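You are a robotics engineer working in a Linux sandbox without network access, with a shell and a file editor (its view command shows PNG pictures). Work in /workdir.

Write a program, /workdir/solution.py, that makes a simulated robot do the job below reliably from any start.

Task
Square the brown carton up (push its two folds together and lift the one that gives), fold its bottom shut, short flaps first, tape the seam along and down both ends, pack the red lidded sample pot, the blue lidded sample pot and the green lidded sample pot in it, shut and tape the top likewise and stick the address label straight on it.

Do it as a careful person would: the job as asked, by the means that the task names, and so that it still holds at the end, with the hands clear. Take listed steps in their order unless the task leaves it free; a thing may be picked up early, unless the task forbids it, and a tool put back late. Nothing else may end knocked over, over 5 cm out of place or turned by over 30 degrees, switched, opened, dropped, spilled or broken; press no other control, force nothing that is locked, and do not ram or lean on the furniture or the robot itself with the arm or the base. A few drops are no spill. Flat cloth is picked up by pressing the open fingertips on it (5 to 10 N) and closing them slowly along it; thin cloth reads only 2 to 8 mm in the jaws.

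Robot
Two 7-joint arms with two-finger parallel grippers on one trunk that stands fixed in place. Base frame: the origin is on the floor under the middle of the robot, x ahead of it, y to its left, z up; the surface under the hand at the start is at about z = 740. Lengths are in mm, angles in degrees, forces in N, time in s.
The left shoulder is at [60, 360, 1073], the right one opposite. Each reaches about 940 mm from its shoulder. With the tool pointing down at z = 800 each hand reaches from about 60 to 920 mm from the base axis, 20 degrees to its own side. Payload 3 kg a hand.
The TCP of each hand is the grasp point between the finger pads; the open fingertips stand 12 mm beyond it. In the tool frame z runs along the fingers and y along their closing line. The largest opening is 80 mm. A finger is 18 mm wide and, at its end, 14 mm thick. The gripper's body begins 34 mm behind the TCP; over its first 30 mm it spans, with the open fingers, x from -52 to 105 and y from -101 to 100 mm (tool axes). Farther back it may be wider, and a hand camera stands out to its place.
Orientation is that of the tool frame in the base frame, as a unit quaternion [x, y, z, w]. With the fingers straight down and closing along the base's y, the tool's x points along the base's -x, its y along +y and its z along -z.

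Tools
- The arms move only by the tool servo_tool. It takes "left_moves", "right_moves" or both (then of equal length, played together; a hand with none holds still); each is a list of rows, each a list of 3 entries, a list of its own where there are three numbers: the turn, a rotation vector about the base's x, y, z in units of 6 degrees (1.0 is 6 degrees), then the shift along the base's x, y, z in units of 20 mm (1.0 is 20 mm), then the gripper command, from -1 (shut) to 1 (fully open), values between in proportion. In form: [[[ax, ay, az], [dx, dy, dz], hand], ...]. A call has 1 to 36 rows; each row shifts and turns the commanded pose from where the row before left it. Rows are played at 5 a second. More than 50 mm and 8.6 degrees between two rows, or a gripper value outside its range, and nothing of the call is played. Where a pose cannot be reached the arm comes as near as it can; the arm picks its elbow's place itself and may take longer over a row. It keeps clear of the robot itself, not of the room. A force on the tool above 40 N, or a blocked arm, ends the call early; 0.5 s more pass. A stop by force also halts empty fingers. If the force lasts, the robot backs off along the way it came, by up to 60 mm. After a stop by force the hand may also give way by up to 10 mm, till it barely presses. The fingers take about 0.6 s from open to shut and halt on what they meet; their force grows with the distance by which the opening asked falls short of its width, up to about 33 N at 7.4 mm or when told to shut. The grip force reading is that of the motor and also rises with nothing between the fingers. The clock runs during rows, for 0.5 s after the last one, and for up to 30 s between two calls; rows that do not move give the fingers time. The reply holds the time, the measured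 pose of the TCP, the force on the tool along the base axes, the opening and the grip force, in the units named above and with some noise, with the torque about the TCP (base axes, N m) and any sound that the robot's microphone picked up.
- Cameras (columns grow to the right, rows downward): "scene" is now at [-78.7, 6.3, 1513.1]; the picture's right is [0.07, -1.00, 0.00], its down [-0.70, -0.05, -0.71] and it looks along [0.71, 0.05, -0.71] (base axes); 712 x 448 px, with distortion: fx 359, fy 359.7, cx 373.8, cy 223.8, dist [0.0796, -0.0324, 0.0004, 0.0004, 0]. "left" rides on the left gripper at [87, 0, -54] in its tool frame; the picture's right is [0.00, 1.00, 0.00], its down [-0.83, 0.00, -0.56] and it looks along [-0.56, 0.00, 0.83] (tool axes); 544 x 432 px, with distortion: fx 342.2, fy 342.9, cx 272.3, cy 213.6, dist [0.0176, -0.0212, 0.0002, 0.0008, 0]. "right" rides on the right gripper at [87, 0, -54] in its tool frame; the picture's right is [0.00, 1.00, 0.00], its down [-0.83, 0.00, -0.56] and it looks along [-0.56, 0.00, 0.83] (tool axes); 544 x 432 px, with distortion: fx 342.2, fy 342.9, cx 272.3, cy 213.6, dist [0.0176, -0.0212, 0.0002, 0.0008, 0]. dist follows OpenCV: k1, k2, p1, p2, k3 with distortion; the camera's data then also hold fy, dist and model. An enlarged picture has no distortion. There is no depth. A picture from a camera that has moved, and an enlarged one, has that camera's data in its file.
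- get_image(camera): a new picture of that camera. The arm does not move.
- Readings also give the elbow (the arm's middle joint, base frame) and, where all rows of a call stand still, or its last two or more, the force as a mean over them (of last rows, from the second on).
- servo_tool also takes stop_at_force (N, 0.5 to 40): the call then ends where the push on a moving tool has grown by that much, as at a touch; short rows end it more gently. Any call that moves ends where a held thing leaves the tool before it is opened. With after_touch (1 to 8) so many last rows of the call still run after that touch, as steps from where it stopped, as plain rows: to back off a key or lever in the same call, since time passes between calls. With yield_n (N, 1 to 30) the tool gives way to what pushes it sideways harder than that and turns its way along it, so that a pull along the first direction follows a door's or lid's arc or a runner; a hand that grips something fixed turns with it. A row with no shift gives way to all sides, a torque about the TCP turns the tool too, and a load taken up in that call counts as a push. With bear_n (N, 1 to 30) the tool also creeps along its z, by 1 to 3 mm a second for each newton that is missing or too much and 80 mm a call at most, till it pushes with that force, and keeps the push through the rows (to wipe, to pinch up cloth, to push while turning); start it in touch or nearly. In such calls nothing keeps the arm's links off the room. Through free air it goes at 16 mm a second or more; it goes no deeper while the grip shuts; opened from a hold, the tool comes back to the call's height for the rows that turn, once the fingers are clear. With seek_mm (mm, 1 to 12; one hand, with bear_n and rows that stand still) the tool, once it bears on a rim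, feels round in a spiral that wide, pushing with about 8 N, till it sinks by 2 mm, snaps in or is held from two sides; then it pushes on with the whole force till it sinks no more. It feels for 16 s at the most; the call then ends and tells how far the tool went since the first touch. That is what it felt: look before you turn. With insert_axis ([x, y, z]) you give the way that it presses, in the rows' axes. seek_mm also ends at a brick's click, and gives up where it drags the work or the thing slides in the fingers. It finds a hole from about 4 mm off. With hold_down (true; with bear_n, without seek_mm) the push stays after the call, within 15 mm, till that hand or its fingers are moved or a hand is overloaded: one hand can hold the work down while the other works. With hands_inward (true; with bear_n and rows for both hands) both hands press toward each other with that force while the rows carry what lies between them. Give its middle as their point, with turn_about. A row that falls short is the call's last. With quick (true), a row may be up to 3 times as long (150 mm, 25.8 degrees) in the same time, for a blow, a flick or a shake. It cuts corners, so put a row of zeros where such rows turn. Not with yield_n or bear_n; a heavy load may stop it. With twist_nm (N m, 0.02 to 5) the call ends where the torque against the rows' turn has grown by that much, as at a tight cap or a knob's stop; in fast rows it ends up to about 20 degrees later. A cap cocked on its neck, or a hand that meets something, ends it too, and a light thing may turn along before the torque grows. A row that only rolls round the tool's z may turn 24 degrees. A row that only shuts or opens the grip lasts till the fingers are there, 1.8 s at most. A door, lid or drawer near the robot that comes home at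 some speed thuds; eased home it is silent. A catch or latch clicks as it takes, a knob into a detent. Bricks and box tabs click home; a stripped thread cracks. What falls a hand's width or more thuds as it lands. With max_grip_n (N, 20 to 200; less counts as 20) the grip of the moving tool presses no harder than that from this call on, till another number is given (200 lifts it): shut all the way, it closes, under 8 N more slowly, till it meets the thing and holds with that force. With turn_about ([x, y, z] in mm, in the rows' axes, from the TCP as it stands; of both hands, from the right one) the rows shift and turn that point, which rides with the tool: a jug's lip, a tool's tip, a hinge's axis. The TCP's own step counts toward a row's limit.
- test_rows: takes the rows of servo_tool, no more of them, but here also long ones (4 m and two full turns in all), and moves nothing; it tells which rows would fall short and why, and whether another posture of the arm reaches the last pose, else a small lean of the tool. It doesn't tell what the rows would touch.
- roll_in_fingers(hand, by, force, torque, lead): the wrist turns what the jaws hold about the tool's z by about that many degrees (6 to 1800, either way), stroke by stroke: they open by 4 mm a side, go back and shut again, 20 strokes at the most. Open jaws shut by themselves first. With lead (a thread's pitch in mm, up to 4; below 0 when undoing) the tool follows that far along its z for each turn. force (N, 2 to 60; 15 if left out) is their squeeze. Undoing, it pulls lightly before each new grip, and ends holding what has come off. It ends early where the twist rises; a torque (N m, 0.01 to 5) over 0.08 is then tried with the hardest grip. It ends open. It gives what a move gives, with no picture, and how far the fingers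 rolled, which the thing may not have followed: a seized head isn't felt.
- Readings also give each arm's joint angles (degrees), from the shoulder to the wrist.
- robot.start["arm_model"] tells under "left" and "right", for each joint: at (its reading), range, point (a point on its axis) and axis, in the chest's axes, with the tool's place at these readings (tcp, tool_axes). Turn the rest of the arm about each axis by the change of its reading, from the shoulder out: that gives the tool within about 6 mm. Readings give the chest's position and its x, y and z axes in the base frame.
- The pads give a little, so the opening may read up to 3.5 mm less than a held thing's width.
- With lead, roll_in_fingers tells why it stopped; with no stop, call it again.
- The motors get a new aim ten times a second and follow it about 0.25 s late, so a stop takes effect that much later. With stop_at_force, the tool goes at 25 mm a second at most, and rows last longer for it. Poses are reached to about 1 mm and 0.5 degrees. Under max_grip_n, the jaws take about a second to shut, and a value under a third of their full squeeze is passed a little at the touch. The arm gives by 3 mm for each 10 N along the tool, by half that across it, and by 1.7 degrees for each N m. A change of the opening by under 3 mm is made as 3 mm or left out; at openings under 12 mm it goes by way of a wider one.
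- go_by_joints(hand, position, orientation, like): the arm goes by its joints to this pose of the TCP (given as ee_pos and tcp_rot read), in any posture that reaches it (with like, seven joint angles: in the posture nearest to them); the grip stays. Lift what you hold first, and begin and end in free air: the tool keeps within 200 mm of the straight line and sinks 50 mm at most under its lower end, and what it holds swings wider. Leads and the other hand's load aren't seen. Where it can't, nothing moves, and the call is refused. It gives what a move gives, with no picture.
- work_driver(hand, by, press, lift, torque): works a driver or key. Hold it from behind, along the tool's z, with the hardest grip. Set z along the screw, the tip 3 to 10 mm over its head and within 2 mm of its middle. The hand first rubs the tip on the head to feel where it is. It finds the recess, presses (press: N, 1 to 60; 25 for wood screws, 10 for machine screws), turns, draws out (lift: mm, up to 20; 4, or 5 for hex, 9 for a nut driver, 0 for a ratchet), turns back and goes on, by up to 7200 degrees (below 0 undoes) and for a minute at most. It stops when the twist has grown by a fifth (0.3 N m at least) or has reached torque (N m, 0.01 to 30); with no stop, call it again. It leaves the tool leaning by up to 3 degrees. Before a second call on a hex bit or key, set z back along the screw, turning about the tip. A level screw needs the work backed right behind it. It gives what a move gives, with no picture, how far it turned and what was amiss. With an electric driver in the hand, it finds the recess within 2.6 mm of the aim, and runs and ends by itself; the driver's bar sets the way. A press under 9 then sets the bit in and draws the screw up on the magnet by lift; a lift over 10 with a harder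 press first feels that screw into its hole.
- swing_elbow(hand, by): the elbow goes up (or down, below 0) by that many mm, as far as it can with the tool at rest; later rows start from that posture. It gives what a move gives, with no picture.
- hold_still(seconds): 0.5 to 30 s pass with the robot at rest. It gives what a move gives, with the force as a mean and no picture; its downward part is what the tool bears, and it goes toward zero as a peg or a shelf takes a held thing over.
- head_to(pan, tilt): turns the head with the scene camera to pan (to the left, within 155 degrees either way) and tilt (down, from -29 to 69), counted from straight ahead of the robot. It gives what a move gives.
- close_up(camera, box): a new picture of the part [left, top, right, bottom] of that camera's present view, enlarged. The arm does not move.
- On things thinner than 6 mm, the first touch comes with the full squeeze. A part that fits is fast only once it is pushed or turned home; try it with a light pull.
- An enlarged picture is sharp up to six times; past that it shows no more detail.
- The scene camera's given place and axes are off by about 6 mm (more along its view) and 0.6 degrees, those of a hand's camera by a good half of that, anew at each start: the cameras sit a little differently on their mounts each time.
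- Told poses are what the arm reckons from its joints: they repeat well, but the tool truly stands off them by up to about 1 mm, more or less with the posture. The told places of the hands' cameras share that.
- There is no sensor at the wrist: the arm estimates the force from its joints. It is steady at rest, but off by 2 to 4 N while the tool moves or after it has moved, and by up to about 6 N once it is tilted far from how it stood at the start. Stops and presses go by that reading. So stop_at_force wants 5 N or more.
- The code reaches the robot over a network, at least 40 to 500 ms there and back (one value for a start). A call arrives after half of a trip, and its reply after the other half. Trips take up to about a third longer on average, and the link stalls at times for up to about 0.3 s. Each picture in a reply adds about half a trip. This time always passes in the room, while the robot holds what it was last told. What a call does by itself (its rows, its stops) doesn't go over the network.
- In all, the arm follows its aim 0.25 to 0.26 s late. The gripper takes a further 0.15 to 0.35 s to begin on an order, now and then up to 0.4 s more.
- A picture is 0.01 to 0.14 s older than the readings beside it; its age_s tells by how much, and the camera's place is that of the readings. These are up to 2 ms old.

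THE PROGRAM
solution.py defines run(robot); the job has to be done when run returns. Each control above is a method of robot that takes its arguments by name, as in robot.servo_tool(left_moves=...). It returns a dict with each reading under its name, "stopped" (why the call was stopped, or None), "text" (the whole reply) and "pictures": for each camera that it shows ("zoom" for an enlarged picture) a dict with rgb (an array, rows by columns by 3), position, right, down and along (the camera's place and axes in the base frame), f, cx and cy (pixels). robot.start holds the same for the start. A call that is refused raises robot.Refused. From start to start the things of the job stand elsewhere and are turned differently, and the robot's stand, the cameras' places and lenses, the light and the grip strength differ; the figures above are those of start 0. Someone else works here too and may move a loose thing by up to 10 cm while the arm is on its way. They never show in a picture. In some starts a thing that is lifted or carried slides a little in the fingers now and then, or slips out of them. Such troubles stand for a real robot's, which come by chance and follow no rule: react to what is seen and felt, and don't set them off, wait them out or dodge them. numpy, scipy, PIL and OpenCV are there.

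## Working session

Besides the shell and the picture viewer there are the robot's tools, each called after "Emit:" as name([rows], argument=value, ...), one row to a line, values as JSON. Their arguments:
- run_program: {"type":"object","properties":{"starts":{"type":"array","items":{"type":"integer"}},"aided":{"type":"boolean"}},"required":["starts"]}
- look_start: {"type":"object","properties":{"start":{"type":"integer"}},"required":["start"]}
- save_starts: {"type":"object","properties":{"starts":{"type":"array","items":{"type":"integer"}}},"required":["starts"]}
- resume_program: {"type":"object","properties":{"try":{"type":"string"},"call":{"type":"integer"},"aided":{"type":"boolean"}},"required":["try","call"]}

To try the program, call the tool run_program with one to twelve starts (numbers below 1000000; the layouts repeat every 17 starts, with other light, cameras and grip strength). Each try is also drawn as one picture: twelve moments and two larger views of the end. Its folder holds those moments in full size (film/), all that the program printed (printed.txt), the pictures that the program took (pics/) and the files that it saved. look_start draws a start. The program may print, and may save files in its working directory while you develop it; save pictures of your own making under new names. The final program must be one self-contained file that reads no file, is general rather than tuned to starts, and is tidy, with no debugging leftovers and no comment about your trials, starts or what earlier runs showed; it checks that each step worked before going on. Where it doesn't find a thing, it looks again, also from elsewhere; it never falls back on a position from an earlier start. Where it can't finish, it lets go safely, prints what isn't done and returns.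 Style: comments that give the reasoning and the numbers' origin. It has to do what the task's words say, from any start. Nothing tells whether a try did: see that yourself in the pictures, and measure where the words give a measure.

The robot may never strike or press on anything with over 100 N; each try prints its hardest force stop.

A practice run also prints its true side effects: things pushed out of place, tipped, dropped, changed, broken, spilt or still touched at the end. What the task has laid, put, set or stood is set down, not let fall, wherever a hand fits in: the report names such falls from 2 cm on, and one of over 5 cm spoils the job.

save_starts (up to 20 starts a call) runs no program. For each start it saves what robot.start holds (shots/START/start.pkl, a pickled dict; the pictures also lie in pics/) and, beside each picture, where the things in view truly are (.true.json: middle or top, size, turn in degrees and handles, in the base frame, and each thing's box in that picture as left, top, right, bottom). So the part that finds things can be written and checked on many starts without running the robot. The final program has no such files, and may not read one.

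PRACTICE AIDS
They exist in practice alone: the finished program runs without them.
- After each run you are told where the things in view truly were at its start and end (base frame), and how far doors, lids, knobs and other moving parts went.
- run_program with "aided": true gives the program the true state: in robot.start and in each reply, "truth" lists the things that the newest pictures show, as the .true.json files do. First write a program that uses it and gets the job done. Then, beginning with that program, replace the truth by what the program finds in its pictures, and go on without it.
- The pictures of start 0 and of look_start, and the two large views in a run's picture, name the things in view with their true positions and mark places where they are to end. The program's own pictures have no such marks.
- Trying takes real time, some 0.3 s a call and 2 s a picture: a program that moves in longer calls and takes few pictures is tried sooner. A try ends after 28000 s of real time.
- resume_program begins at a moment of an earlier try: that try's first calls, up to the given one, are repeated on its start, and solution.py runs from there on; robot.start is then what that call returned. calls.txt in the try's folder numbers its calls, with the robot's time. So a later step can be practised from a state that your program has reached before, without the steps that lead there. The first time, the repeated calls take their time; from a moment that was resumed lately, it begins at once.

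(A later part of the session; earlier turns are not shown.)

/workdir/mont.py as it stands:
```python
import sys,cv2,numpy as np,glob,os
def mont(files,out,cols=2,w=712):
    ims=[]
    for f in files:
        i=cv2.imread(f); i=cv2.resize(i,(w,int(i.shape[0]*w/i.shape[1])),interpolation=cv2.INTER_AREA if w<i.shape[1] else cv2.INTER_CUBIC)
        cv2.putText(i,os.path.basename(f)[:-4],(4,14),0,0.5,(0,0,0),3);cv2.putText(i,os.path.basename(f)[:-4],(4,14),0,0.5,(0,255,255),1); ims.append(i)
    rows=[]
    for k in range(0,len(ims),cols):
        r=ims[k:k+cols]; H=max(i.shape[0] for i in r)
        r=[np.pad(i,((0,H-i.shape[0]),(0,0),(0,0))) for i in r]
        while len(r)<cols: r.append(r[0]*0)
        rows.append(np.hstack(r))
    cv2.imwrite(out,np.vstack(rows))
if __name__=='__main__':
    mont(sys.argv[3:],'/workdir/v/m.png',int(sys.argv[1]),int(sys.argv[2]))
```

```bash
cd /workdir && cat src/dev.py && cat mk && ls runs/095_start18 && sed -n 120,152p runs/095_start18/calls.txt | cut -c1-200
```

```text
# ======================= development harness =======================
import pickle, os, json, traceback, copy, dataclasses
np.set_printoptions(precision=1, suppress=True, linewidth=200)
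CFG = json.load(open('/workdir/cfg.json'))
import builtins, warnings
warnings.simplefilter('ignore'); SAID = {}
def print(*a, **k):
    with open('log.txt', 'a') as f: builtins.print(*a, file=f)
    SAID[str(a[0])] = SAID.get(str(a[0]), 0) + 1
    if CFG.get('quiet') and SAID[str(a[0])] > 3: return
    if not CFG.get('quiet') or str(a[0]).startswith(('FAILED', 'Not ', 'Done', 'Trying', 'Stopped', 'The label', '!')): builtins.print(*a)
ORDER = []
class Proxy:
    def __init__(s, robot, n):
        s.r, s.n, s.start, s.T, s.shots, s.Refused = robot, n, robot.start, {}, [], robot.Refused; s.last = robot.start
    def __getattr__(s, name):
        if name.startswith('__'): raise AttributeError(name)
        f = getattr(s.r, name)
        def call(**k):
            n = int(CFG.get('trace', 0)); keys = [a for a in k if a.endswith('_moves')]
            if not n or name != 'servo_tool': return call1(**k)
            line = [x.lineno for x in traceback.extract_stack() if x.name not in ('move', 'both', 'call', 'nudge', 'roll', '_', '<lambda>')][-1]
            if not CFG.get('l0', 0) <= line <= CFG.get('l1', 1e9): return call1(**k)
            for i in range(0, len(k[keys[0]]), n):
                r = call1(**{a: (v[i:i + n] if a in keys else v) for a, v in k.items()})
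                ang = ''
                if CFG.get('pics'):
                    s.T = {}; s.close_up(camera='scene', box=[280, 130, 520, 280])
                    ang = ' '.join('%s=%.0f' % (''.join(w[0] for w in a.split()), x['now']) for a, x in sorted(s.T.items()) if 'now' in x and (abs(x['now']) > 2.5) and a != 'back wall') + ' ' + str([s.T.get('brown carton', {}).get(a) for a in ('centre', 'yaw', 'tilt')])
                print('    @%d.%d' % (line, i + n), *['%s%s F%s' % (h[0], np.round(r[h + '_ee_pos']).astype(int), np.round(r[h + '_force']).astype(int)) for h in SIDE], r['right_finger_gap'], ang)
                if r['stopped'] or 'short by' in r['text']: break
            return r
        def call1(**k):
            r = f(**k); s.n += 1
            where = [(x.name, x.lineno) for x in traceback.extract_stack() if x.name not in ('move', 'both', 'call', 'call1', 'nudge', 'roll', '_', '<lambda>')][-1]
            if r.get('stopped') and not k.get('stop_at_force') == 6: print('! STOP', s.n, where, r['stopped'][:70], *[r[h + x] for h in SIDE for x in ('_ee_pos', '_force', '_wrist_torque', '_joint angles', '_elbow')])
            if 'short by' in r['text']: print('! SHORT', s.n, where, [l[-120:] for l in r['text'].split('\n') if 'short by' in l], r['left_joint angles'], r['right_joint angles'])
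            if name == 'go_by_joints': print('   joints', k['hand'], s.last[k['hand'] + '_joint angles'], '->', r[k['hand'] + '_joint angles'], 'off', np.array(r[k['hand'] + '_ee_pos']) - k['position'], '%.1fs' % (r['time'] - s.last['time']), r['text'][:150].replace('\n', '|') if CFG.get('joints') else '')
            for l in r['text'].split('\n'):
                if l.startswith('heard:') and set(l[6:].replace(',', ' ').split()) - {'rip'}: print('!   heard' if 'thud' in l or 'crack' in l else '   heard', s.n, where, l[6:])
            if 'left_force' in r:
                s.last = r
                for h in SIDE:
                    j = r[h + '_joint angles']
                    if CFG.get('jl') and h == 'left' and name in ('servo_tool', 'go_by_joints') and j != s.__dict__.get('jl') and ('left_moves' in k or 'like' in k): s.__dict__['jl'] = j; print('   J', where[1], np.round(j).astype(int).tolist())
                    if max(abs(j[0]), abs(j[2]), abs(j[4])) > 155 or abs(j[1]) > 93 or j[5] < -25 or not -200 < j[6] < 114: print('   near limit', where, h, j)
            if r.get('truth'):
                t = r['truth']; t = t['things'] if isinstance(t, dict) else t
                s.T.update({x['name'].replace('brown carton ', ''): x for x in t})
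            for cam in r.get('pictures') or {}: s.shots.append(len(ORDER)); ORDER.append(cam); pickle.dump(ORDER, open('order.pkl', 'wb'))
            if 'left_force' in r:
                for h in SIDE: s.fmax[h] = max(s.fmax[h], np.linalg.norm(r[h + '_force']))
                if CFG.get('forces') and name == 'servo_tool' and CFG.get('l0', 0) <= where[1] <= CFG.get('l1', 1e9) and max(np.linalg.norm(r[h + '_force']) for h in SIDE) > CFG['forces']: print('    F', where, r['left_force'], r['right_force'], r['right_finger_gap'], np.round(r['right_ee_pos']), [l for l in r['text'].split('\n') if l.startswith('heard')], r['right_wrist_torque'], *([r['right_joint angles'], r['left_joint angles'], r['left_ee_pos'], r['left_wrist_torque']] if CFG.get('joints') else ()))
                if CFG.get('shots') and name == 'servo_tool' and CFG.get('l0', 0) <= where[1] <= CFG.get('l1', 1e9):
                    c = JOB[0].eyes.scene.project(JOB[0].top_frame().point(CFG.get('sx', -110), 0, -10)); w = CFG['shots']
                    s.T = {}; s.close_up(camera='scene', box=[int(c[0] - w), int(c[1] - w * .75), int(c[0] + w), int(c[1] + w * .75)])
                    g = s.T.get('red tape gun')
                    if g: print('      gun', JOB[0].top_frame().local(vec(*g['centre'])), JOB[0].top_frame().local(vec(*g['handles'][0])), {k: v for k, v in g.items() if k not in ('centre', 'handles', 'name', 'box', 'size')})
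            return r
        return call
def true_carton(T, guess):
    c = T['brown carton']
    if guess.rests_on == 'side':
        w = T.get('left wall') or T.get('right wall')
        yaw = c['yaw']
        if 'left wall' in T and 'right wall' in T:
            d = vec(*T['right wall']['centre']) - T['left wall']['centre']; yaw = np.degrees(np.arctan2(d[1], d[0]))
        return Carton(c['centre'][0], c['centre'][1], yaw, 'side', w['now'] if w else 180 - T['back wall']['now'])
    def pairs(a, b):
        out = [(vec(*T[a + ' %s flap' % e]['pivot']), vec(*T[b + ' %s flap' % e]['pivot'])) for e in ('top', 'bottom') if a + ' %s flap' % e in T and b + ' %s flap' % e in T]
        wa = 'brown carton' if a == 'front' else a + ' wall'
        if wa in T and b + ' wall' in T: out.append((vec(*T[wa]['centre']), vec(*T[b + ' wall']['centre'])))
        return np.array(out).reshape(-1, 2, 3)
    L, W = pairs('left', 'right'), pairs('front', 'back')
    if guess.rests_on == 'end':
        m = (vec(*c['centre']) + T['back wall']['centre']) / 2 if 'back wall' in T else (vec(*T['left wall']['centre']) + T['right wall']['centre']) / 2
        ax = [T[k]['axis'] for k in T if k.startswith(('left ', 'right ')) and 'flap' in k][0]
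        return Carton(m[0], m[1], nearest(np.degrees(np.arctan2(ax[1], ax[0])) - 90, 0, 180), 'end', **ALL_SHUT)
    m = np.concatenate([L, W]).mean((0, 1))
    ang = lambda d: np.degrees(np.arctan2(d[1], d[0]))
    yaw = nearest(ang((L[:, 1] - L[:, 0]).mean(0)), guess.yaw, 180) if len(L) else guess.yaw
    shear = nearest(ang((W[:, 1] - W[:, 0]).mean(0)) - yaw, 90, 180) if len(W) else guess.shear
    fl = [getattr(guess, n) for n in FLAPS]; R = rot(Z, yaw)
    for k, t in T.items():
        if 'flap' in k and t['pivot'][2] > 830:
            d = R.T @ (vec(*t['pivot']) - m)
            fl[(0 if d[0] > 0 else 1) if abs(d[0]) > abs(d[1]) else (2 if d[1] > 0 else 3)] = t['now']
    return Carton(m[0], m[1], yaw, guess.rests_on, shear, *fl)
def true_of(t, T):
    try:
        if isinstance(t, Carton): return true_carton(T, t)
        if isinstance(t, Gun): g = T['red tape gun']; return Gun(*g['handles'][0][:2], g['yaw'])
        if isinstance(t, Pot): return replace(t, x=T[t.colour + ' lidded sample pot']['centre'][0], y=T[t.colour + ' lidded sample pot']['centre'][1])
        if isinstance(t, (Label, Feeder)): l = T['address label']; return replace(t, x=l['centre'][0], y=l['centre'][1], yaw=nearest(l['yaw'] + 90, t.yaw, 180))
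    except Exception: return None
def show(t):
    if t is None: return 'None'
    names = ('x', 'y', 'yaw') + ((('shear',) + (FLAPS if t.rests_on in CREASE_Z else ())) if isinstance(t, Carton) else ())
    s = '%s %s' % (getattr(t, 'rests_on', getattr(t, 'name', 'held')), np.array([getattr(t, n) for n in names]))
    u = true_of(t, JOB[0].arms.robot.T)
    if u:
        e = np.array([getattr(t, n) - getattr(u, n) for n in names]); s += ' err %s' % e
        if abs(e[:4]).max() > 4 or abs(e).max() > 12: s += ' <<<'
    return ' '.join(s.split())
GUN = [0]; LOOKS = []; STAGE = ['']; JOB = [None]
def wrap(cls, name):
    def deco(f):
        old = getattr(cls, name); setattr(cls, name, lambda s, *a, **k: f(old, s, *a, **k))
    return deco
def caller(): return [x.name for x in traceback.extract_stack() if x.name not in ('<lambda>', '_', 'caller', 'take')][-3:]
@wrap(Eyes, 'take')
def _(old, s, *a, **k):
    r = s.arms.robot; r.shots = []; who = caller()
    if not (who[-1] in ('look', 'survey') and LOOKS and LOOKS[-1]['n'] >= r.n - 1 and LOOKS[-1]['who'] == who): r.T = {}
    v = old(s, *a, **k)
    LOOKS.append(dict(kind=k.pop('kind', who[-1]), who=who, n=r.n, stage=STAGE[0], read={k: v for k, v in s.arms.read.items() if k not in ('pictures', 'truth', 'arm_model')}, shots=r.shots, T=copy.deepcopy(r.T), mounts=s.mounts.copy(), known=s.known.copy(), carton=JOB[0].carton and JOB[0].carton.__dict__, expected=JOB[0].expected and JOB[0].expected.__dict__))
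    pickle.dump(LOOKS, open('looks.pkl', 'wb')); return v
@wrap(Eyes, 'refine')
def _(old, s, *a, **k):
    o = old(s, *a, **k); s.shares = o[1]; s.seen = o[0]; return o
@wrap(Eyes, 'find')
def _(old, s, guesses, views, reach=36, turn=12, fixed=()):
    o = old(s, guesses, views, reach, turn, fixed); t = s.seen[0]
    if not o or not isinstance(t, Carton): print('   find' if o else '! not found', caller()[-1], show(t), 'q %.2f best %.2f' % (s.shares[0], max(fitness(t.solids(), [v], 3, fixed)[0, 0] for v in views)))
    return o
@wrap(Eyes, 'still_there')
def _(old, s, *a, **k):
    o = old(s, *a, **k); print('   still' if o else '! gone', show(s.seen[0]), 'q %.2f d %.1f' % (s.shares[0], s.seen[0].apart(a[0]))); return o
@wrap(Eyes, 'in_hand')
def _(old, s, *a, **k):
    o = old(s, *a, **k)
    if o and isinstance(o.thing, Gun): o = replace(o, x=o.x + CFG.get('gunx', 0))
    print('   in hand' if o else '! not in hand', show(s.seen[0]), 'q %.2f' % s.shares[0]); return o
@wrap(Job, 'look')
def _(old, s, *a, **k):
    o = old(s, *a, **k); t = show(o); print('!  look' if '<<<' in t else '   look', caller()[-1], t, 'q %.2f' % s.eyes.shares[0]); return o
def snap(job, kind):
    a = job.arms; job.eyes.take(['right']); LOOKS[-1]['kind'] = kind
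    T = a.robot.T; R, p = a.attitude('right'), a.place('right')
    if kind.startswith('gun') and 'red tape gun' in T:
        g = T['red tape gun']; h, c = R.T @ (vec(*g['handles'][0]) - p), R.T @ (vec(*g['centre']) - p); d = h - c; yaw = -np.degrees(np.arctan2(d[2], d[0])); t = h - rot(Y, yaw) @ vec(58, 0, -2); v = vec(t[0], t[2], yaw)
        ch = abs(v - GUN[0]).max() if kind != 'gun lifted' else abs(v).max() - 1; GUN[0] = v
        print('!   slid' if ch > 2.2 or abs(h[1]) > 3 else '   ', kind, v, 'y %.0f' % h[1], a.gap('right'), 'FL', a.force('left'), T.get('brown carton', {}).get('centre'))
    if kind.startswith('pot'):
        for n, t in T.items():
            if 'pot' in n and t['centre'][2] > 880: v = R.T @ (vec(*t['centre']) - p); print('!   slid' if abs(v - (-6.5, 0, 22)).max() > 4 else '   ', kind, v, t.get('tilt'), a.gap('right'))
Job.snap = snap
@wrap(Arms, 'move')
def _(old, s, *a, **k):
    o = old(s, *a, **k)
    lines = [x.lineno for x in traceback.extract_stack()]
    for key in [k for k in CFG if k.startswith('fail')]:
        if CFG[key] in lines: CFG[key] = -1; raise Failed('injected ' + key)
    return o
def pack_(x):
    if dataclasses.is_dataclass(x): return ('thing', type(x).__name__, x.__dict__)
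    return {k: pack_(v) for k, v in x.items()} if isinstance(x, dict) else x
def unpack_(x):
    if isinstance(x, tuple) and x and isinstance(x[0], str) and x[0] == 'thing': return globals()[x[1]](**x[2])
    return {k: unpack_(v) for k, v in x.items()} if isinstance(x, dict) else x
if CFG.get('exp'): exec(open('/workdir/exp.py').read())
def run(robot):
    st = pickle.load(open(CFG['state'], 'rb')) if CFG.get('state') else None
    p = Proxy(robot, st['n'] if st else 0); p.fmax = {h: 0 for h in SIDE}
    if st and 'left_ee_pos' not in p.start: p.start = st['read']
    job = JOB[0] = Job(p)
    if st:
        job.arms.aim = {h: Pose(*v) for h, v in st['aim'].items()}
        job.__dict__.update(unpack_(st['job'])); job.eyes.mounts[:], job.eyes.known = st['eyes']
    for i, (name, step) in enumerate(job.plan()):
        if st and i < st['i']: continue
        if i >= CFG.get('stop', 99): return
        if i:
            d = pack_({k: v for k, v in job.__dict__.items() if k not in ('arms', 'eyes', 'release')})
            pickle.dump(dict(i=i, n=p.n, job=d, aim={h: tuple(v) for h, v in job.arms.aim.items()}, read={k: v for k, v in job.arms.read.items() if k not in ('pictures', 'truth')},
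                             eyes=(job.eyes.mounts, job.eyes.known)), open('state%02d.pkl' % i, 'wb'))
        STAGE[0] = name; p.fmax = {h: 0 for h in SIDE}
        print('%d %s [call %d t%.0f]' % (i, name, p.n, job.arms.read.get('time', 0)))
        try: job.attempt(step, int(CFG.get('tries', 3)))
        except Exception as e:
            print('FAILED', i, traceback.format_exc(limit=-3)[-900:] if not isinstance(e, Failed) else (e, [f.lineno for f in traceback.extract_tb(e.__traceback__)][1:]))
            p.get_image(camera='scene'); p.close_up(camera='scene', box=[280, 110, 520, 290]); return
        print('   fmax %.0f %.0f' % tuple(p.fmax.values()), job.arms.sounds or ''); job.arms.sounds.clear()
    print('Done.')
#!/bin/bash
# mk [truth] [stop=N] [from RUN STAGE] | final
cd /workdir
python3 - "$@" <<'P'
import sys,json,glob,pickle
a=sys.argv[1:]; cfg={}
src=''.join(open('src/'+f).read() for f in ('a_base.py','b_eyes.py','c_job.py'))
SNAPS={'self.release = return_gun':'gun lifted','arms.move(right=[Pose(vec(650, grip.p[1] + 60, aside.p[2])), aside])':'gun aside','heard[1] |= roll((30, 9, -10))':'gun mid','or self.lay_strip(pose, 2)':'gun end','Pose(R=frame.R @ tilted @ R)])':'pot held'}
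if 'final' not in a:
    for k,v in SNAPS.items(): assert src.count(k)==1,k; src=src.replace(k,k+'; self.snap(%r)'%v)
    src+=open('src/dev.py').read()
for i,x in enumerate(a):
    if x in('truth','joints','quiet'): cfg[x]=1
    if '=' in x: k,v=x.split('='); cfg[k]=float(v)
    if x=='from':
        r=(a[i+1]+':*').split(':'); d=glob.glob('runs/%03d_start%s'%(int(r[0]),r[1]))[0]; cfg['state']='/workdir/%s/state%02d.pkl'%(d,int(a[i+2]))
        print('resume',d[5:],'call',pickle.load(open(cfg['state'],'rb'))['n'])
json.dump(cfg,open('cfg.json','w')); open('solution.py','w').write(src); compile(src,'s','exec')
P
calls.txt
film
film.png
log.txt
looks.pkl
order.pkl
pics
printed.txt
solution.py
state01.pkl
state02.pkl
state03.pkl
state04.pkl
state05.pkl
120 258.1 s servo_tool
121 258.3 s get_image
122 258.6 s close_up
123 260.6 s servo_tool
124 261.5 s servo_tool
125 263.4 s servo_tool
126 266.9 s servo_tool
127 270.8 s servo_tool
128 274.3 s servo_tool
129 274.5 s get_image
130 276.1 s servo_tool
131 280.7 s servo_tool
132 282.2 s servo_tool
133 289.7 s servo_tool
134 297.7 s servo_tool
135 300.9 s servo_tool
136 303.2 s servo_tool
137 309.6 s servo_tool
138 314.2 s servo_tool
139 318.1 s servo_tool
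140 322.0 s servo_tool
141 325.6 s servo_tool
142 325.8 s get_image
143 333.4 s servo_tool
144 341.3 s servo_tool
145 344.4 s servo_tool
146 346.7 s servo_tool
147 353.0 s servo_tool
148 353.2 s get_image
149 355.1 s servo_tool
150 360.0 s servo_tool
151 362.8 s servo_tool
152 364.1 s servo_tool
```

```bash
cd /workdir && sed -n 1420,1442p solution.py && cat src/b_eyes.py
```

```text
        The roller turns about 8 mm short of the walls' middle, where the tails of the other seam begin."""
        arms, tail = self.arms, -42

        def roll(*points, step=5):
            arms.sounds.clear()
            arms.move(right=[pose(*point) for point in points], step=step, turn=4)
            return set(arms.sounds)

        for x in (106 - harder, 102 - harder, 98 - harder):
            roll((126, 30, -15), (126, tail, -15), step=20)
            free = arms.torque('right')[1]
            heard = [roll((x, tail, -15), (x, -12, -15), (125, -8, -15))]
            if 'rip' in heard[0]:
                break
        require('rip' in heard[0], 'the tape does not take on the far wall')
        # The jaws cannot force the roller over an edge, so it goes round through the air and draws the tape
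        # after it. Held back at the far edge it would twist the wrist by -0.8 N m, against +0.4 on the top.
        heard.append(roll((124, 10, -15), (113, 19, -15), (101, 19, -15), (99, 9, -15), (85, 9, -15)))
        require(arms.torque('right')[1] > free - 0.2, 'the tape gun is caught at the far edge')
        heard[1] |= roll((30, 9, -10)); self.snap('gun mid')
        halfway()
        heard[1] |= roll((-50, 9, 0), (-90, 9, 0), (-100, 10, 0))
        # The roller lays no tape if the gun stands more than about 38 degrees off square to the wall.

# ------------------------------------------------------------------------------------------ shapes
# The sizes of the things are those that fit their pictures; only their places change from job to job.

# A box or, if round, a cylinder about its third axis. The axes are half extents, as columns.
Solid = namedtuple('Solid', 'centre axes colour round', defaults=(None, False))


def block(frame, centre, size, colour=None, round=False):
    return Solid(frame.point(*centre), frame.R * vec(*size) / 2, colour, round)


def rod(start, end, radius):
    along = (end - start) / 2
    across = unit(np.cross(along, vec(1, 1, 0.1)))
    return Solid(start + along, np.column_stack([across * radius, np.cross(unit(along), across) * radius, along]),
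                 round=True)


@dataclass
class Thing:
    """Something that stands on the table. Its freedoms are the fields that pictures have to tell, and it
    counts as seen if it reaches the least fitness in one of them (see fitness(): about 1 at best)."""
    x: float
    y: float
    yaw: float = 0.0

    freedoms = ('x', 'y', 'yaw')
    least = 0.7

    def frame(self, z=TABLE):
        return Frame((self.x, self.y, z), self.yaw)

    def apart(self, other):
        """How far it lies from the other, counting a degree as a millimetre."""
        return np.linalg.norm([self.x - other.x, self.y - other.y, self.yaw - other.yaw])


class Board(Thing):
    """The blue board under the pots and the tape gun."""

    name = 'board'

    def solids(self):
        return [block(self.frame(), (0, 0, 4), (320, 230, 8), 'blue')]

    def bears(self, thing):
        x, y, _ = self.frame().local(thing.frame().origin)
        return abs(x) < 160 and abs(y) < 115


@dataclass
class Label(Thing):
    """The address label, heading from its bar code to its first line."""
    z: float = FEEDER_TOP

    name = 'label'

    def solids(self):
        return [block(self.frame(self.z), (0, 0, 0), (LABEL_LENGTH, LABEL_WIDTH, 0.2), 'white')]


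class Feeder(Thing):
    """The label's feeder on its board, placed by the label that juts out of it."""

    name = 'label feeder'

    def label(self):
        return Label(self.x, self.y, self.yaw)

    def solids(self):
        frame = self.frame(BOARD_TOP)
        return self.label().solids() + [block(frame, (37, 0, 37), (108, 117, 74)),
                                        block(frame, (16.5, 0, -4), (179, 150, 8), 'blue')]


@dataclass
class Gun(Thing):
    """The tape gun lying on its side, heading from its handle to its head: handle, roll and hub."""
    foot: float = BOARD_TOP

    name = 'tape gun'
    least = 0.57        # from near by, part of it is outside the picture

    def solids(self):
        frame = self.frame(self.foot + HANDLE_HEIGHT)
        return [block(frame, (5.5, 0, 0), (129, 21, 31), 'red'),
                block(frame, (130, 27, 1), (108, 108, 50), round=True),
                block(frame, (130, 27, 26), (75.6, 75.6, 0.2), 'red', round=True)]


@dataclass
class Pot(Thing):
    colour: str = ''
    foot: float = BOARD_TOP

    freedoms = ('x', 'y')
    least = 0.82        # more than its edges alone can reach, so the colour has to be right too

    @property
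    def name(self):
        return self.colour + ' pot'

    def solids(self):
        frame = self.frame(self.foot + POT_HEIGHT)
        return [block(frame, (0, 0, -5.5), (47.2, 47.2, 11.5), self.colour, round=True),
                block(frame, (0, 0, -27), (41.2, 41.2, 32), round=True)]


FLAPS = ('far', 'near', 'left', 'right')
FLAT, SHUT = 2.0, 90.0


@dataclass
class Carton(Thing):
    """Placed by the middle of the face that it rests on and the heading of its length (on end: of its axis)."""
    rests_on: str = 'side'   # 'side' (a long wall), 'flaps' (bottom up), 'end' (a short wall) or 'bottom'
    shear: float = 90.0      # angle between its long and short walls
    far: float = 0.0         # the four upper flaps, named for yaw 0: 0 stands straight, below 0 leans out
    near: float = 0.0
    left: float = 0.0
    right: float = 0.0

    name = 'carton'
    least = 0.5         # many of its edges are brown on brown

    def middle(self):
        if self.rests_on == 'side':
            return self.frame().point(WIDTH * cosd(self.shear) / 2, 0, WIDTH * sind(self.shear) / 2)
        return self.frame(CREASE_Z.get(self.rests_on, TABLE + 160) - 20).origin

    @property
    def freedoms(self):
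        shear = ('shear',) if self.shear != FLAT else ()
        flaps = FLAPS if self.rests_on in CREASE_Z else ()
        return ('x', 'y', 'yaw') + shear + tuple(name for name in flaps if getattr(self, name) != SHUT)

    def solids(self):
        """Three panels for each wall in turn (right, far, left, near): the wall, its upper and its lower flap."""
        across = WIDTH * vec(cosd(self.shear), sind(self.shear), 0)
        corners = np.array([-X * LENGTH / 2, X * LENGTH / 2, X * LENGTH / 2 + across, -X * LENGTH / 2 + across])
        if self.rests_on == 'side':
            axes, height = np.column_stack([X, Z, -Y]), CARD
        elif self.rests_on == 'end':
            corners, axes, height = corners - across / 2, rot(Y, 90), LENGTH / 2 + CARD
        else:
            corners, axes, height = corners - across / 2, np.eye(3), CREASE_Z[self.rests_on] - LONG_CREASE - TABLE
        lower = SHUT if self.rests_on == 'bottom' else 0
        panels = []
        for index, upper in enumerate((self.right, self.far, self.left, self.near)):
            along = (corners[(index + 1) % 4] - corners[index]) / 2
            out = np.cross(unit(along), Z)
            middle = corners[index] + along + out * CARD / 2
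            crease, spare = ((LONG_CREASE, 1), (SHORT_CREASE, -1))[index % 2]
            panels.append((middle, along, out, Z * crease))
            for end, angle in ((1, upper), (-1, lower)):
                reach = (end * Z * cosd(angle) - out * sind(angle)) * (FLAP + 1) / 2
                panels.append((middle + end * crease * Z + reach, along + unit(along) * spare,
                               unit(np.cross(reach, along)), reach))
        frame = self.frame(TABLE + height)
        R = frame.R @ axes
        return [Solid(frame.origin + R @ middle, R @ np.column_stack([along, normal * CARD / 2, up]), 'brown')
                for middle, along, normal, up in panels]


@dataclass
class Held(Thing):
    """A thing that was taken at the pose grip and is now carried at the pose hand. Between flat pads it
    can only slide along the tool's x and z (here x and y) and turn about their closing line (yaw)."""
    thing: Thing = None
    grip: Pose = None
    hand: Pose = None

    def solids(self):
        R = self.hand.R @ rot(Y, self.yaw) @ self.grip.R.T
        origin = self.hand.p + self.hand.R @ vec(self.x, 0, self.y)
        return [solid._replace(centre=origin + R @ (solid.centre - self.grip.p), axes=R @ solid.axes)
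                for solid in self.thing.solids()]

    def correct(self, pose):
        """The pose that brings the thing where the given one would have, had it not slid."""
        R = pose.R @ rot(Y, -self.yaw)
        return Pose(pose.p - R @ vec(self.x, 0, self.y), R, pose.gap)


def arm_solids(arms, hand):
    """The arm, as far as it blocks a view: fingers, gripper, camera, wrist, forearm and upper arm."""
    p, R, elbow = arms.place(hand), arms.attitude(hand), vec(*arms.read[hand + '_elbow'])
    boxes = [((0, side * (arms.gap(hand) / 2 + 12), -11), (13, 14, 25)) for side in (-1, 1)]
    boxes += [((0, 0, -68), (34, 106, 36)), ((26, 0, -64), (82, 24, 22))]
    wrist = p - 210 * R[:, 2]
    return ([Solid(p + R @ vec(*centre), R * vec(*half)) for centre, half in boxes]
            + [rod(p - 100 * R[:, 2], p - 290 * R[:, 2], 58), rod(wrist, elbow, 100),
               rod(elbow, vec(60, 360 * SIDE[hand], 1073), 90)])


def hidden(points, eye, solids):
    """Which of the points a solid hides from the eye. Solids are shrunk by 0.3 mm to spare their own edges."""
    found = np.zeros(len(points), bool)
    for solid in solids:
        sizes = np.linalg.norm(solid.axes, axis=0)
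        inverse = np.linalg.inv(solid.axes * np.maximum(sizes - 0.3, 0.01) / sizes).T
        start, ray = (points - solid.centre) @ inverse, (eye - points) @ inverse + 1e-9
        enter, leave = np.sort([(-1 - start) / ray, (1 - start) / ray], axis=0)
        if solid.round:
            a, b, c = ((p[:, :2] * q[:, :2]).sum(1) for p, q in ((ray, ray), (start, ray), (start, start)))
            root = np.sqrt(np.maximum(b * b - a * (c - 1), 0))
            enter[:, 0], leave[:, 0] = (-b - root) / a, (-b + root) / a
        found |= np.maximum(enter.max(1), 0) < np.minimum(leave.min(1), 1)
    return found


class Marks:
    """Points on a shape's edges (with their directions) or faces, which follow the shape as it changes."""

    def __init__(self, solids, spacing, faces=False):
        marks = []
        for index, solid in enumerate(solids):
            counts = np.round(2 * np.linalg.norm(solid.axes, axis=0) / spacing).astype(int)
            for at, way in (self._on_faces if faces else self._on_edges)(solid, counts):
                marks.append((index, at, way))
        self.index, self.at, self.way = (np.array(column) for column in zip(*marks))

    @staticmethod
    def _spread(count):
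        return (np.arange(count) + 0.5) / count * 2 - 1 if count else ()

    def _on_edges(self, solid, counts):
        if solid.round:
            for angle, z in product(180 * self._spread(3 * counts[0]), (-1, 1)):
                yield (cosd(angle), sind(angle), z), (-sind(angle), cosd(angle), 0)
            return
        for axis in range(3):
            for a, b, c in product(self._spread(counts[axis]), (-1, 1), (-1, 1)):
                yield np.roll((a, b, c), axis), np.eye(3)[axis]

    def _on_faces(self, solid, counts):
        for axis in (2,) if solid.round else range(3):
            for a, b, c in product((-1, 1), *(self._spread(counts[(axis + k) % 3]) for k in (1, 2))):
                if not solid.round or np.hypot(b, c) < 0.95:
                    yield np.roll((a, b, c), axis), X

    def on(self, solids):
        centres, axes = (np.array([solid[k] for solid in solids])[self.index] for k in (0, 1))
        ways = np.einsum('nij,nj->ni', axes, self.way)
        return centres + np.einsum('nij,nj->ni', axes, self.at), ways / np.linalg.norm(ways, axis=1)[:, None]


# ---------------------------------------------------------------------------------------- pictures

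# Hue, its allowed spread and least chroma in CIE Lab; wide, since light and colour cast vary and lids glare.
COLOURS = {'brown': (90, 30, 11), 'blue': (268, 40, 5), 'red': (35, 35, 7), 'green': (145, 32, 7)}
CAMERAS = ('left', 'right', 'scene')


class View:
    """A picture without lens distortion, its edges and colours, the camera that took it and the solids
    that stood in its way."""

    BINS = 8

    def __init__(self, camera, picture, mount, blocks):
        self.camera, self.mount, self.blocks = camera, mount, blocks
        self.eye = np.array(picture['position'], float)
        self.axes = np.array([picture[name] for name in ('right', 'down', 'along')], float)
        self.focal = vec(picture['f'], picture.get('fy') or picture['f'])
        self.centre = vec(picture['cx'], picture['cy'])
        rgb = np.ascontiguousarray(picture['rgb'], np.uint8)
        if picture.get('dist') is not None:
            lens = np.array([[self.focal[0], 0, self.centre[0]], [0, self.focal[1], self.centre[1]], [0, 0, 1]])
            rgb = cv2.undistort(rgb, lens, np.array(picture['dist'], float))
        self.size = vec(*rgb.shape[1::-1])
        if camera in SIDE:      # a hand's own fingertips show from 0.28 focal lengths below the centre
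            self.size[1] = self.centre[1] + 0.28 * self.focal[1]
        self.lab = cv2.GaussianBlur(cv2.cvtColor(rgb.astype(np.float32) / 255, cv2.COLOR_RGB2Lab), (0, 0), 0.8)
        dx, dy = (cv2.Sobel(self.lab, cv2.CV_32F, *order, scale=1 / 8) for order in ((1, 0), (0, 1)))
        # Products of the colour gradients: they give the contrast across any direction.
        self.slopes = cv2.GaussianBlur(np.dstack([(dx * dx).sum(2), (dx * dy).sum(2), (dy * dy).sum(2)]), (0, 0), 0.6)
        # Most of a picture is plain, so a low quantile of the contrast measures its grain.
        self.grain = max(np.sqrt(np.percentile(self.slopes[..., 0] + self.slopes[..., 2], 25)), 0.3)
        self._distances, self._maps = None, {}

    def local(self, points):
        """Points in the camera's axes, corrected for how it sits on its mount."""
        seen = (points - self.eye) @ self.axes.T - self.mount[:3]
        return seen - np.cross(np.radians(self.mount[3:]), seen)

    def pixels(self, seen):
        return self.centre + self.focal * seen[..., :2] / np.maximum(seen[..., 2:], 1)

    def project(self, points):
        return self.pixels(self.local(points))

    def normals(self, points, ways):
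        along = self.project(points + ways) - self.project(points)
        return along[:, ::-1] * (1, -1) / (np.linalg.norm(along, axis=1)[:, None] + 1e-9)

    def inside(self, pixels):
        u, v = pixels[..., 0], pixels[..., 1]
        return (u > 5) & (v > 5) & (u < self.size[0] - 6) & (v < self.size[1] - 6)

    def shows(self, points, solids):
        shown = self.inside(self.project(points))
        shown[shown] = ~hidden(points[shown], self.eye, solids + self.blocks)
        return shown

    def edge_map(self, blur):
        """For each direction, how much nearer a pixel is to such an edge than its surroundings are."""
        if self._distances is None:
            xx, xy, yy = cv2.split(self.slopes)
            angle, contrast = np.arctan2(2 * xy, xx - yy) / 2, np.sqrt(xx + yy) / self.grain * 20
            dx, dy = (np.int16(contrast * part) for part in (np.cos(angle), np.sin(angle)))
            edges = cv2.Canny(dx, dy, 40, 70, L2gradient=True) > 0
            self._distances = [
                cv2.distanceTransform(np.uint8(~edges | (abs(nearest(np.degrees(angle), way, 180) - way) > 20)),
                                      cv2.DIST_L2, 3) for way in np.arange(self.BINS) * 180 / self.BINS]
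        if blur not in self._maps:
            near = [np.exp(-0.5 * (np.minimum(distance, 5 * blur) / blur) ** 2) for distance in self._distances]
            self._maps[blur] = np.array([m - 0.7 * cv2.blur(m, (8 * blur + 9,) * 2) for m in near], np.float16)
        return self._maps[blur]

    def colour_map(self, colour):
        """From 0 to 1, how much each pixel has that colour."""
        if colour not in self._maps:
            light, a, b = cv2.split(self.lab)
            chroma = np.hypot(a, b)
            if colour == 'white':
                match = np.clip((light - 50) / 15, 0, 1) * np.clip((16 - chroma) / 6, 0, 1)
            else:
                hue, spread, least = COLOURS[colour]
                off = abs(nearest(np.degrees(np.arctan2(b, a)), hue, 360) - hue)
                match = np.clip((spread - off) / 10, 0, 1) * np.clip((chroma - least) / 6, 0, 1)
            self._maps[colour] = match
        return self._maps[colour]

    def edges_near(self, pixels, normals, blur):
        """How far along its normal each pixel is from an edge that runs its way, and how sure that is."""
        reach = int(2.5 * blur + 2)
        shifts = np.arange(-reach, reach + 1)
        at = np.float32(pixels[:, None] + shifts[:, None] * normals[:, None])
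        xx, xy, yy = np.moveaxis(cv2.remap(self.slopes, at[..., 0], at[..., 1], cv2.INTER_LINEAR), 2, 0)
        u, v = normals[:, :1], normals[:, 1:]
        across = np.maximum(u * u * xx + 2 * u * v * xy + v * v * yy, 0)
        contrast = np.sqrt(across) / self.grain
        before, here, after = contrast[:, :-2], contrast[:, 1:-1], contrast[:, 2:]
        peak = (here > before) & (here >= after)
        offsets = shifts[1:-1] + peak * (after - before) / (2 * np.maximum(2 * here - before - after, 1e-6))
        aligned = (across / (xx + yy + 1e-9))[:, 1:-1] ** 6
        weights = peak * aligned * here ** 2 / (here ** 2 + 9) * np.exp(-0.5 * (offsets / blur) ** 2)
        total = weights.sum(1)
        return (weights * offsets).sum(1) / (total + 1e-9), np.minimum(total, 1)


def fitness(solids, views, blur_mm, fixed=(), shifts=np.zeros((1, 3)), turns=(0,), pivot=np.zeros(3)):
    """How well the solids match the views in edges and colour, for each turn about the pivot (rows) and
    each shift (columns). The fixed solids only hide them."""
    size = max(np.linalg.norm(solid.axes) for solid in solids)
    edges, faces = Marks(solids, size / 6), Marks(solids, size / 4, faces=True)
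    colours = np.array([solid.colour or '' for solid in solids])[faces.index]
    score = np.zeros((len(turns), len(shifts)))
    for view in views:
        moved = np.float32(view.local(pivot + shifts) - view.local(pivot))[:, None]
        blur = int(np.clip(round(blur_mm * view.focal[0] / np.linalg.norm(solids[0].centre - view.eye)), 1, 16))
        for marks in (edges, faces):
            points, ways = marks.on(solids)
            shown = ~hidden(points, view.eye, solids + list(fixed))
            if marks is faces:
                shown &= colours != ''
            if not shown.any():
                continue
            if marks is faces:
                names, layer = np.unique(colours[shown], return_inverse=True)
                maps = np.array([view.colour_map(name) for name in names]) * 0.4
            else:
                maps = view.edge_map(blur)
            for row, turn in enumerate(turns):
                R = rot(Z, turn)
                turned = (points[shown] - pivot) @ R.T + pivot
                if marks is edges:
                    u, v = view.normals(turned, ways[shown] @ R.T).T
                    layer = np.round(np.arctan2(v, u) / np.pi * view.BINS).astype(int) % view.BINS
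                pixels = view.pixels(np.float32(view.local(turned)) + moved)
                inside = view.inside(pixels)
                u, v = np.moveaxis((pixels * inside[..., None] + 0.5).astype(np.int32), 2, 0)
                score[row] += (maps[layer, v, u] * inside).mean(1, dtype=np.float32)
    return score / len(views)


def search(guess, views, reach, turn=0.0, fixed=()):
    """The best match within reach (along x and y) and turn of the guess: a coarse grid first, then a
    fine one round each of its three best places. Returns the thing and its fitness."""
    def tried(thing, reach, turn, step):
        xs, ys = (np.arange(-int(r / step), int(r / step) + 1) * step for r in np.broadcast_to(reach, 2))
        shifts = np.array(list(product(xs, ys, [0])))
        turns = steps(-turn, turn, step / 2) if turn and 'yaw' in thing.freedoms else [0.0]
        score = fitness(thing.solids(), views, 0.8 * step, fixed, shifts, turns, thing.frame().origin)
        while True:
            row, column = np.unravel_index(score.argmax(), score.shape)
            dx, dy, _ = shifts[column]
            yield replace(thing, x=thing.x + dx, y=thing.y + dy, yaw=thing.yaw + turns[row]), score.max()
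            score[:, np.linalg.norm(shifts - shifts[column], axis=1) < 2.5 * step] = -1

    step = 6.0 if isinstance(guess, Pot) else 12.0
    coarse = tried(guess, reach, turn, step)
    return max((next(tried(next(coarse)[0], step, min(turn, step / 2), step / 4)) for _ in range(3)),
               key=lambda found: found[1])


def flap_angle(carton, name, views):
    """The angle at which that flap matches best. Other edges of the carton can pass for a flap's, so an
    angle far from the expected one has to win by a margin."""
    def match(angle):
        solids = replace(carton, **{name: angle}).solids()
        flap = solids.pop(3 * ('right', 'far', 'left', 'near').index(name) + 1)
        return fitness([flap], views, 3, solids)[0, 0] + 0.15 * np.exp(-((angle - getattr(carton, name)) / 20) ** 2)

    return max(np.arange(-90, SHUT + 1, 6), key=match)


class Eyes:
    """Finds things by fitting their edges to pictures, and learns on the way how the cameras sit."""

    def __init__(self, arms):
        self.arms, self.scene = arms, None
        self.mounts = np.zeros((len(CAMERAS), 6))
        # The stated errors of the cameras' places and axes, as an information matrix.
        errors = np.array([[3, 3, 4, .3, .3, .3]] * 2 + [[5, 5, 9, .5, .5, .5]])
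        self.known = np.diag(errors.ravel() ** -2.0)

    def view(self, camera, picture):
        blocks = [solid for hand in SIDE if hand != camera for solid in arm_solids(self.arms, hand)]
        return View(camera, picture, self.mounts[CAMERAS.index(camera)], blocks)

    def take(self, hands, target=None, size=230):
        """New views from those hands and, given a target, the scene camera's close-up of size mm round it."""
        robot = self.arms.robot
        views = [self.view(hand, robot.get_image(camera=hand)['pictures'][hand]) for hand in hands]
        if target is not None:
            scene = self.scene = self.scene or self.view('scene', robot.get_image(camera='scene')['pictures']['scene'])
            centre, half = scene.project(target), size * scene.focal / scene.local(target)[2] * (1, 0.75)
            box = np.clip([centre - half, centre + half], 0, scene.size).astype(int).ravel().tolist()
            views.append(self.view('scene', robot.close_up(camera='scene', box=box)['pictures']['zoom']))
        return views

    def find(self, guesses, views, reach=36, turn=12, fixed=()):
        """The guess that matches best, fitted to the views, or None if even that one is not there."""
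        thing, _ = max((search(guess, views, reach, turn, fixed) for guess in guesses), key=lambda found: found[1])
        (thing,), (share,) = self.refine([thing], views, fixed)
        best = max(fitness(thing.solids(), [view], 3, fixed)[0, 0] for view in views)
        return thing if share > 0.25 and best > thing.least else None

    def still_there(self, thing, views, fixed=()):
        """Whether the thing is where it was, from views that may show only a part of it."""
        (seen,), (share,) = self.refine([thing], views, fixed)
        return share > 0.3 and seen.apart(thing) < 8

    def in_hand(self, held, views):
        """How a carried thing sits in the fingers, or None if it is not there."""
        guesses = [replace(held, x=x, y=y, yaw=yaw) for x, y, yaw in product((-6, 0, 6), (-6, 0, 6), range(-24, 25, 6))]
        guess = max(guesses, key=lambda guess: fitness(guess.solids(), views, 5)[0, 0])
        (held,), (share,) = self.refine([guess], views, blurs=(8, 6, 5, 4, 3, 2, 2, 1.5, 1))
        return held if share > 0.3 else None

    def refine(self, things, views, fixed=(), blurs=(5, 4, 3, 3, 2, 2, 1.5, 1, 1), learn=False):
        """Pulls the things' edges onto the nearest edges in the views (Gauss-Newton, with the search
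        narrowing). Returns the things and the share of each one's edges that were found."""
        things = list(things)
        free = [(index, name) for index, thing in enumerate(things) for name in thing.freedoms]
        size = len(free) + self.mounts.size
        mounts = self.mounts.copy()
        marks = [Marks(thing.solids(), 9 if isinstance(thing, Carton) else 4) for thing in things]
        for blur in blurs:
            shapes = [thing.solids() for thing in things]
            normal, pull = np.zeros((size, size)), np.zeros(size)
            found, sought = np.zeros(len(things)), np.zeros(len(things))
            for index, thing in enumerate(things):
                points, ways = marks[index].on(shapes[index])
                nudged = {column: marks[index].on(replace(thing, **{name: getattr(thing, name) + 0.1}).solids())[0]
                          for column, (owner, name) in enumerate(free) if owner == index}
                for view in views:
                    shown = view.shows(points, sum(shapes, list(fixed)))
                    if shown.sum() < 5:
                        continue
                    seen, normals = view.local(points[shown]), view.normals(points[shown], ways[shown])
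                    pixels, scale = view.pixels(seen), max(1.0, view.focal[0] / 700)
                    offsets, weights = view.edges_near(pixels, normals, blur * scale)
                    changed = {column: view.local(others[shown]) for column, others in nudged.items()}
                    changes = [*np.eye(3), *(np.cross(np.radians(axis), seen) for axis in np.eye(3))]
                    for column, change in enumerate(changes, len(free) + 6 * CAMERAS.index(view.camera)):
                        changed[column] = seen - 0.1 * change
                    slopes = np.zeros((len(pixels), size))
                    for column, others in changed.items():
                        slopes[:, column] = ((view.pixels(others) - pixels) * normals).sum(1) / 0.1
                    found[index] += weights.sum()
                    sought[index] += len(weights)
                    # Neighbouring marks err alike, so a view counts as no more than 25 readings good to a pixel.
                    weights = weights * min(0.3, 25 / len(weights)) / scale ** 2
                    normal += slopes.T @ (slopes * weights[:, None])
                    pull += slopes.T @ (offsets * weights)
            normal += np.diag([0.02] * len(free) + [0] * self.mounts.size)
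            normal[len(free):, len(free):] += self.known
            pull[len(free):] -= self.known @ (self.mounts - mounts).ravel()
            step = np.linalg.solve(normal, pull)
            for (index, name), change in zip(free, step):
                things[index] = replace(things[index], **{name: getattr(things[index], name) + change})
            self.mounts += step[len(free):].reshape(self.mounts.shape)
        if learn:
            self.known = np.linalg.inv(np.linalg.inv(normal)[len(free):, len(free):])
        else:
            self.mounts[:] = mounts
        return things, found / np.maximum(sought, 30)
```

```bash
cd /workdir && sed -n 1425,1440p runs/095_start18/solution.py; cat runs/095_start18/printed.txt | tail -40 | cut -c1-250; ls runs/095_start18/film; cat tails.py; cat data.py | head -40
```

```text
            arms.move(right=[pose(*point) for point in points], step=step, turn=4)
            return set(arms.sounds)

        for x in (106 - harder, 102 - harder, 98 - harder):
            roll((126, 30, -15), (126, tail, -15), step=20)
            free = arms.torque('right')[1]
            heard = [roll((x, tail, -15), (x, -12, -15), (125, -8, -15))]
            if 'rip' in heard[0]:
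                break
        require('rip' in heard[0], 'the tape does not take on the far wall')
        # The jaws cannot force the roller over an edge, so it goes round through the air and draws the tape
        # after it. Held back at the far edge it would twist the wrist by -0.8 N m, against +0.4 on the top.
        heard.append(roll((124, 10, -15), (113, 19, -15), (101, 19, -15), (99, 9, -15), (85, 9, -15)))
        require(arms.torque('right')[1] > free - 0.2, 'the tape gun is caught at the far edge')
        heard[1] |= roll((30, 9, -10)); self.snap('gun mid')
        halfway()
!   slid gun lifted [-1.   0.1 12.5] y 0 21.9 FL [ 0.8 -1.8 15.1] [603.0, -66.0, 866.0]
!   slid gun aside [-1.3  0.5 17.5] y 0 21.9 FL [-1.  -1.1 16.9] [603.0, -66.0, 866.0]
!   slid gun mid [-5.2  0.8 15.9] y 1 22.1 FL [-3.5 -3.5 18.9] [604.0, -66.0, 866.0]
Trying again: the tape does not run from wall to wall in one piece.
!  look hold_seam flaps [607.7 4.3 -0.7 87.1 90. 90. 70.3 90. ] err [ -2.3 0.3 1. -0.6 -0.8 -1. -20. -0.2] <<< q 0.41
Trying again: the tape does not run from wall to wall in one piece.
!  look hold_seam flaps [609.5 4.7 -0.7 86.6 90. 90. 90. 72.1] err [ -1.5 0.2 0.7 -0.8 -0.7 -0.9 -0.3 -18.1] <<< q 0.44
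FAILED 5 (Failed(Failed('the tape does not run from wall to wall in one piece')), [814, 47])
00_0s.png
01_33s.png
02_62s.png
03_103s.png
04_138s.png
05_177s.png
06_226s.png
07_282s.png
08_353s.png
09_501s.png
10_626s.png
11_730s.png
from data import *
from mont import mont
import sys
fs=[]
for r in sys.argv[1:]:
  L=looks(r)
  S=[l for l in L if l['who'][-2:]==['seal','look'] and 'zoom' in l['files']]+[l for l in L if l['who'][-2:]==['turn_over','look'] and 'zoom' in l['files']][1:2]
  for l in sorted(S,key=lambda l:l['n']):
    im=cv2.imread(l['files']['zoom']); h,w=im.shape[:2]
    im=np.uint8(255*(im[int(h*.12):,int(w*.3):int(w*.7)]/255.)**0.55)
    f='v/%s_%d.png'%(r.replace('_start','s'),l['n']); cv2.imwrite(f,im); fs.append(f)
mont(fs,'v/m.png',min(len(fs),12),min(200,1800//min(len(fs),12)))
import pickle,glob,os,json,cv2,numpy as np
def loadpic(f):
    p={k:(np.array(v) if isinstance(v,list) else v) for k,v in json.load(open(f[:-4]+'.json')).items()}
    p['rgb']=cv2.imread(f)[...,::-1].copy(); p['file']=f; return p
def looks(run):
    d='/workdir/runs/'+run; order=pickle.load(open(d+'/order.pkl','rb')); L=pickle.load(open(d+'/looks.pkl','rb'))
    fs=sorted(glob.glob(d+'/pics/*.png'),key=lambda f:int(os.path.basename(f).split('_')[0])); fs=fs[len(fs)-len(order):]
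    assert [os.path.basename(f)[:-4].split('_')[1] for f in fs]==order,(run,len(fs),len(order))
    for l in L: l['files']={order[i]:fs[i] for i in l['shots']}; l['run']=run
    return L
```

```bash
cd /workdir && grep -h "gun lifted\|gun aside" runs/09[0-5]_*/log.txt | cut -c1-60 | awk '{$1=$1};1' | head -50; ./mk quiet tries=1 stop=6 forces=0.01 l0=1405 l1=1450 from 95:18 5
```

```text
gun lifted [-0.1 -0.7 -0.3] y 0 22.0 FL [ 3.5 -0.6 14.7]
gun aside [-0. -0.4 0.3] y 0 22.0 FL [ 2.3 -0.7 15.1]
gun lifted [-2.2 -0.6 0. ] y 0 22.0 FL [ 0.9 -2.2 19.9]
gun aside [-2.1 -0.8 0. ] y -1 22.0 FL [ 0.4 -2.5 20.1]
! slid gun lifted [-1. 0.1 12.5] y 0 21.9 FL [ 0.8 -1.8
! slid gun aside [-1.3 0.5 17.5] y 0 21.9 FL [-1. -1.1 1
! slid gun lifted [-1.6 0. 8.6] y -0 21.9 FL [-1. -0.2
! slid gun aside [-1.7 0.6 15.1] y -1 21.9 FL [-0.2 -0.7
! slid gun lifted [-2.4 -1.1 4.9] y -0 21.9 FL [-0.7 -0.2
! slid gun aside [-3.3 -0.7 13.1] y -0 21.9 FL [ 0.5 -0.8
gun lifted [-1.2 -0.3 0.2] y -1 21.8 FL [ 0. 1.2 13.8
gun aside [-0.4 -0.9 -0.2] y 0 21.8 FL [ 0.5 -0.1 12.8]
gun lifted [-1.1 -0. 0.1] y -1 21.8 FL [-0.3 1. 19.5
gun aside [-0.4 -1. -0. ] y 0 21.8 FL [-0.2 0.7 19.4]
gun lifted [ 0.1 -0.6 0.2] y -0 22.0 FL [-1.9 1.1 21.
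gun aside [-0.7 -1.2 0.6] y 0 22.0 FL [-2. -0.3 20.6]
gun lifted [-1.1 0.1 0.2] y -0 22.0 FL [-2.4 0.5 24.1
gun aside [-1.2 -1.1 0.6] y 0 22.0 FL [-2.2 0.2 23.9]
gun lifted [-0.5 -0.7 -0.4] y 1 21.9 FL [-1.1 0.8 13.9]
gun aside [-1.7 -0.3 -0.3] y 0 21.9 FL [-1.5 1. 14.8]
gun lifted [-0.5 -1. 0.2] y 1 21.9 FL [-1.1 -1.2 15.5]
gun aside [-0.5 0. 0.4] y -1 21.9 FL [-1.3 -1.5 15.9]
gun lifted [ 0.4 -0.5 0.1] y -1 22.0 FL [-1.9 1.8 18.9
gun aside [ 0.4 -1.2 0. ] y 0 22.0 FL [-1.2 1.1 19.7]
gun lifted [-0.1 -0.1 0.2] y -0 22.0 FL [-1.7 1. 19.2
gun aside [ 0.3 -0.3 0.1] y 0 22.0 FL [-2.1 0.6 19.5]
resume 095_start18 call 89
```

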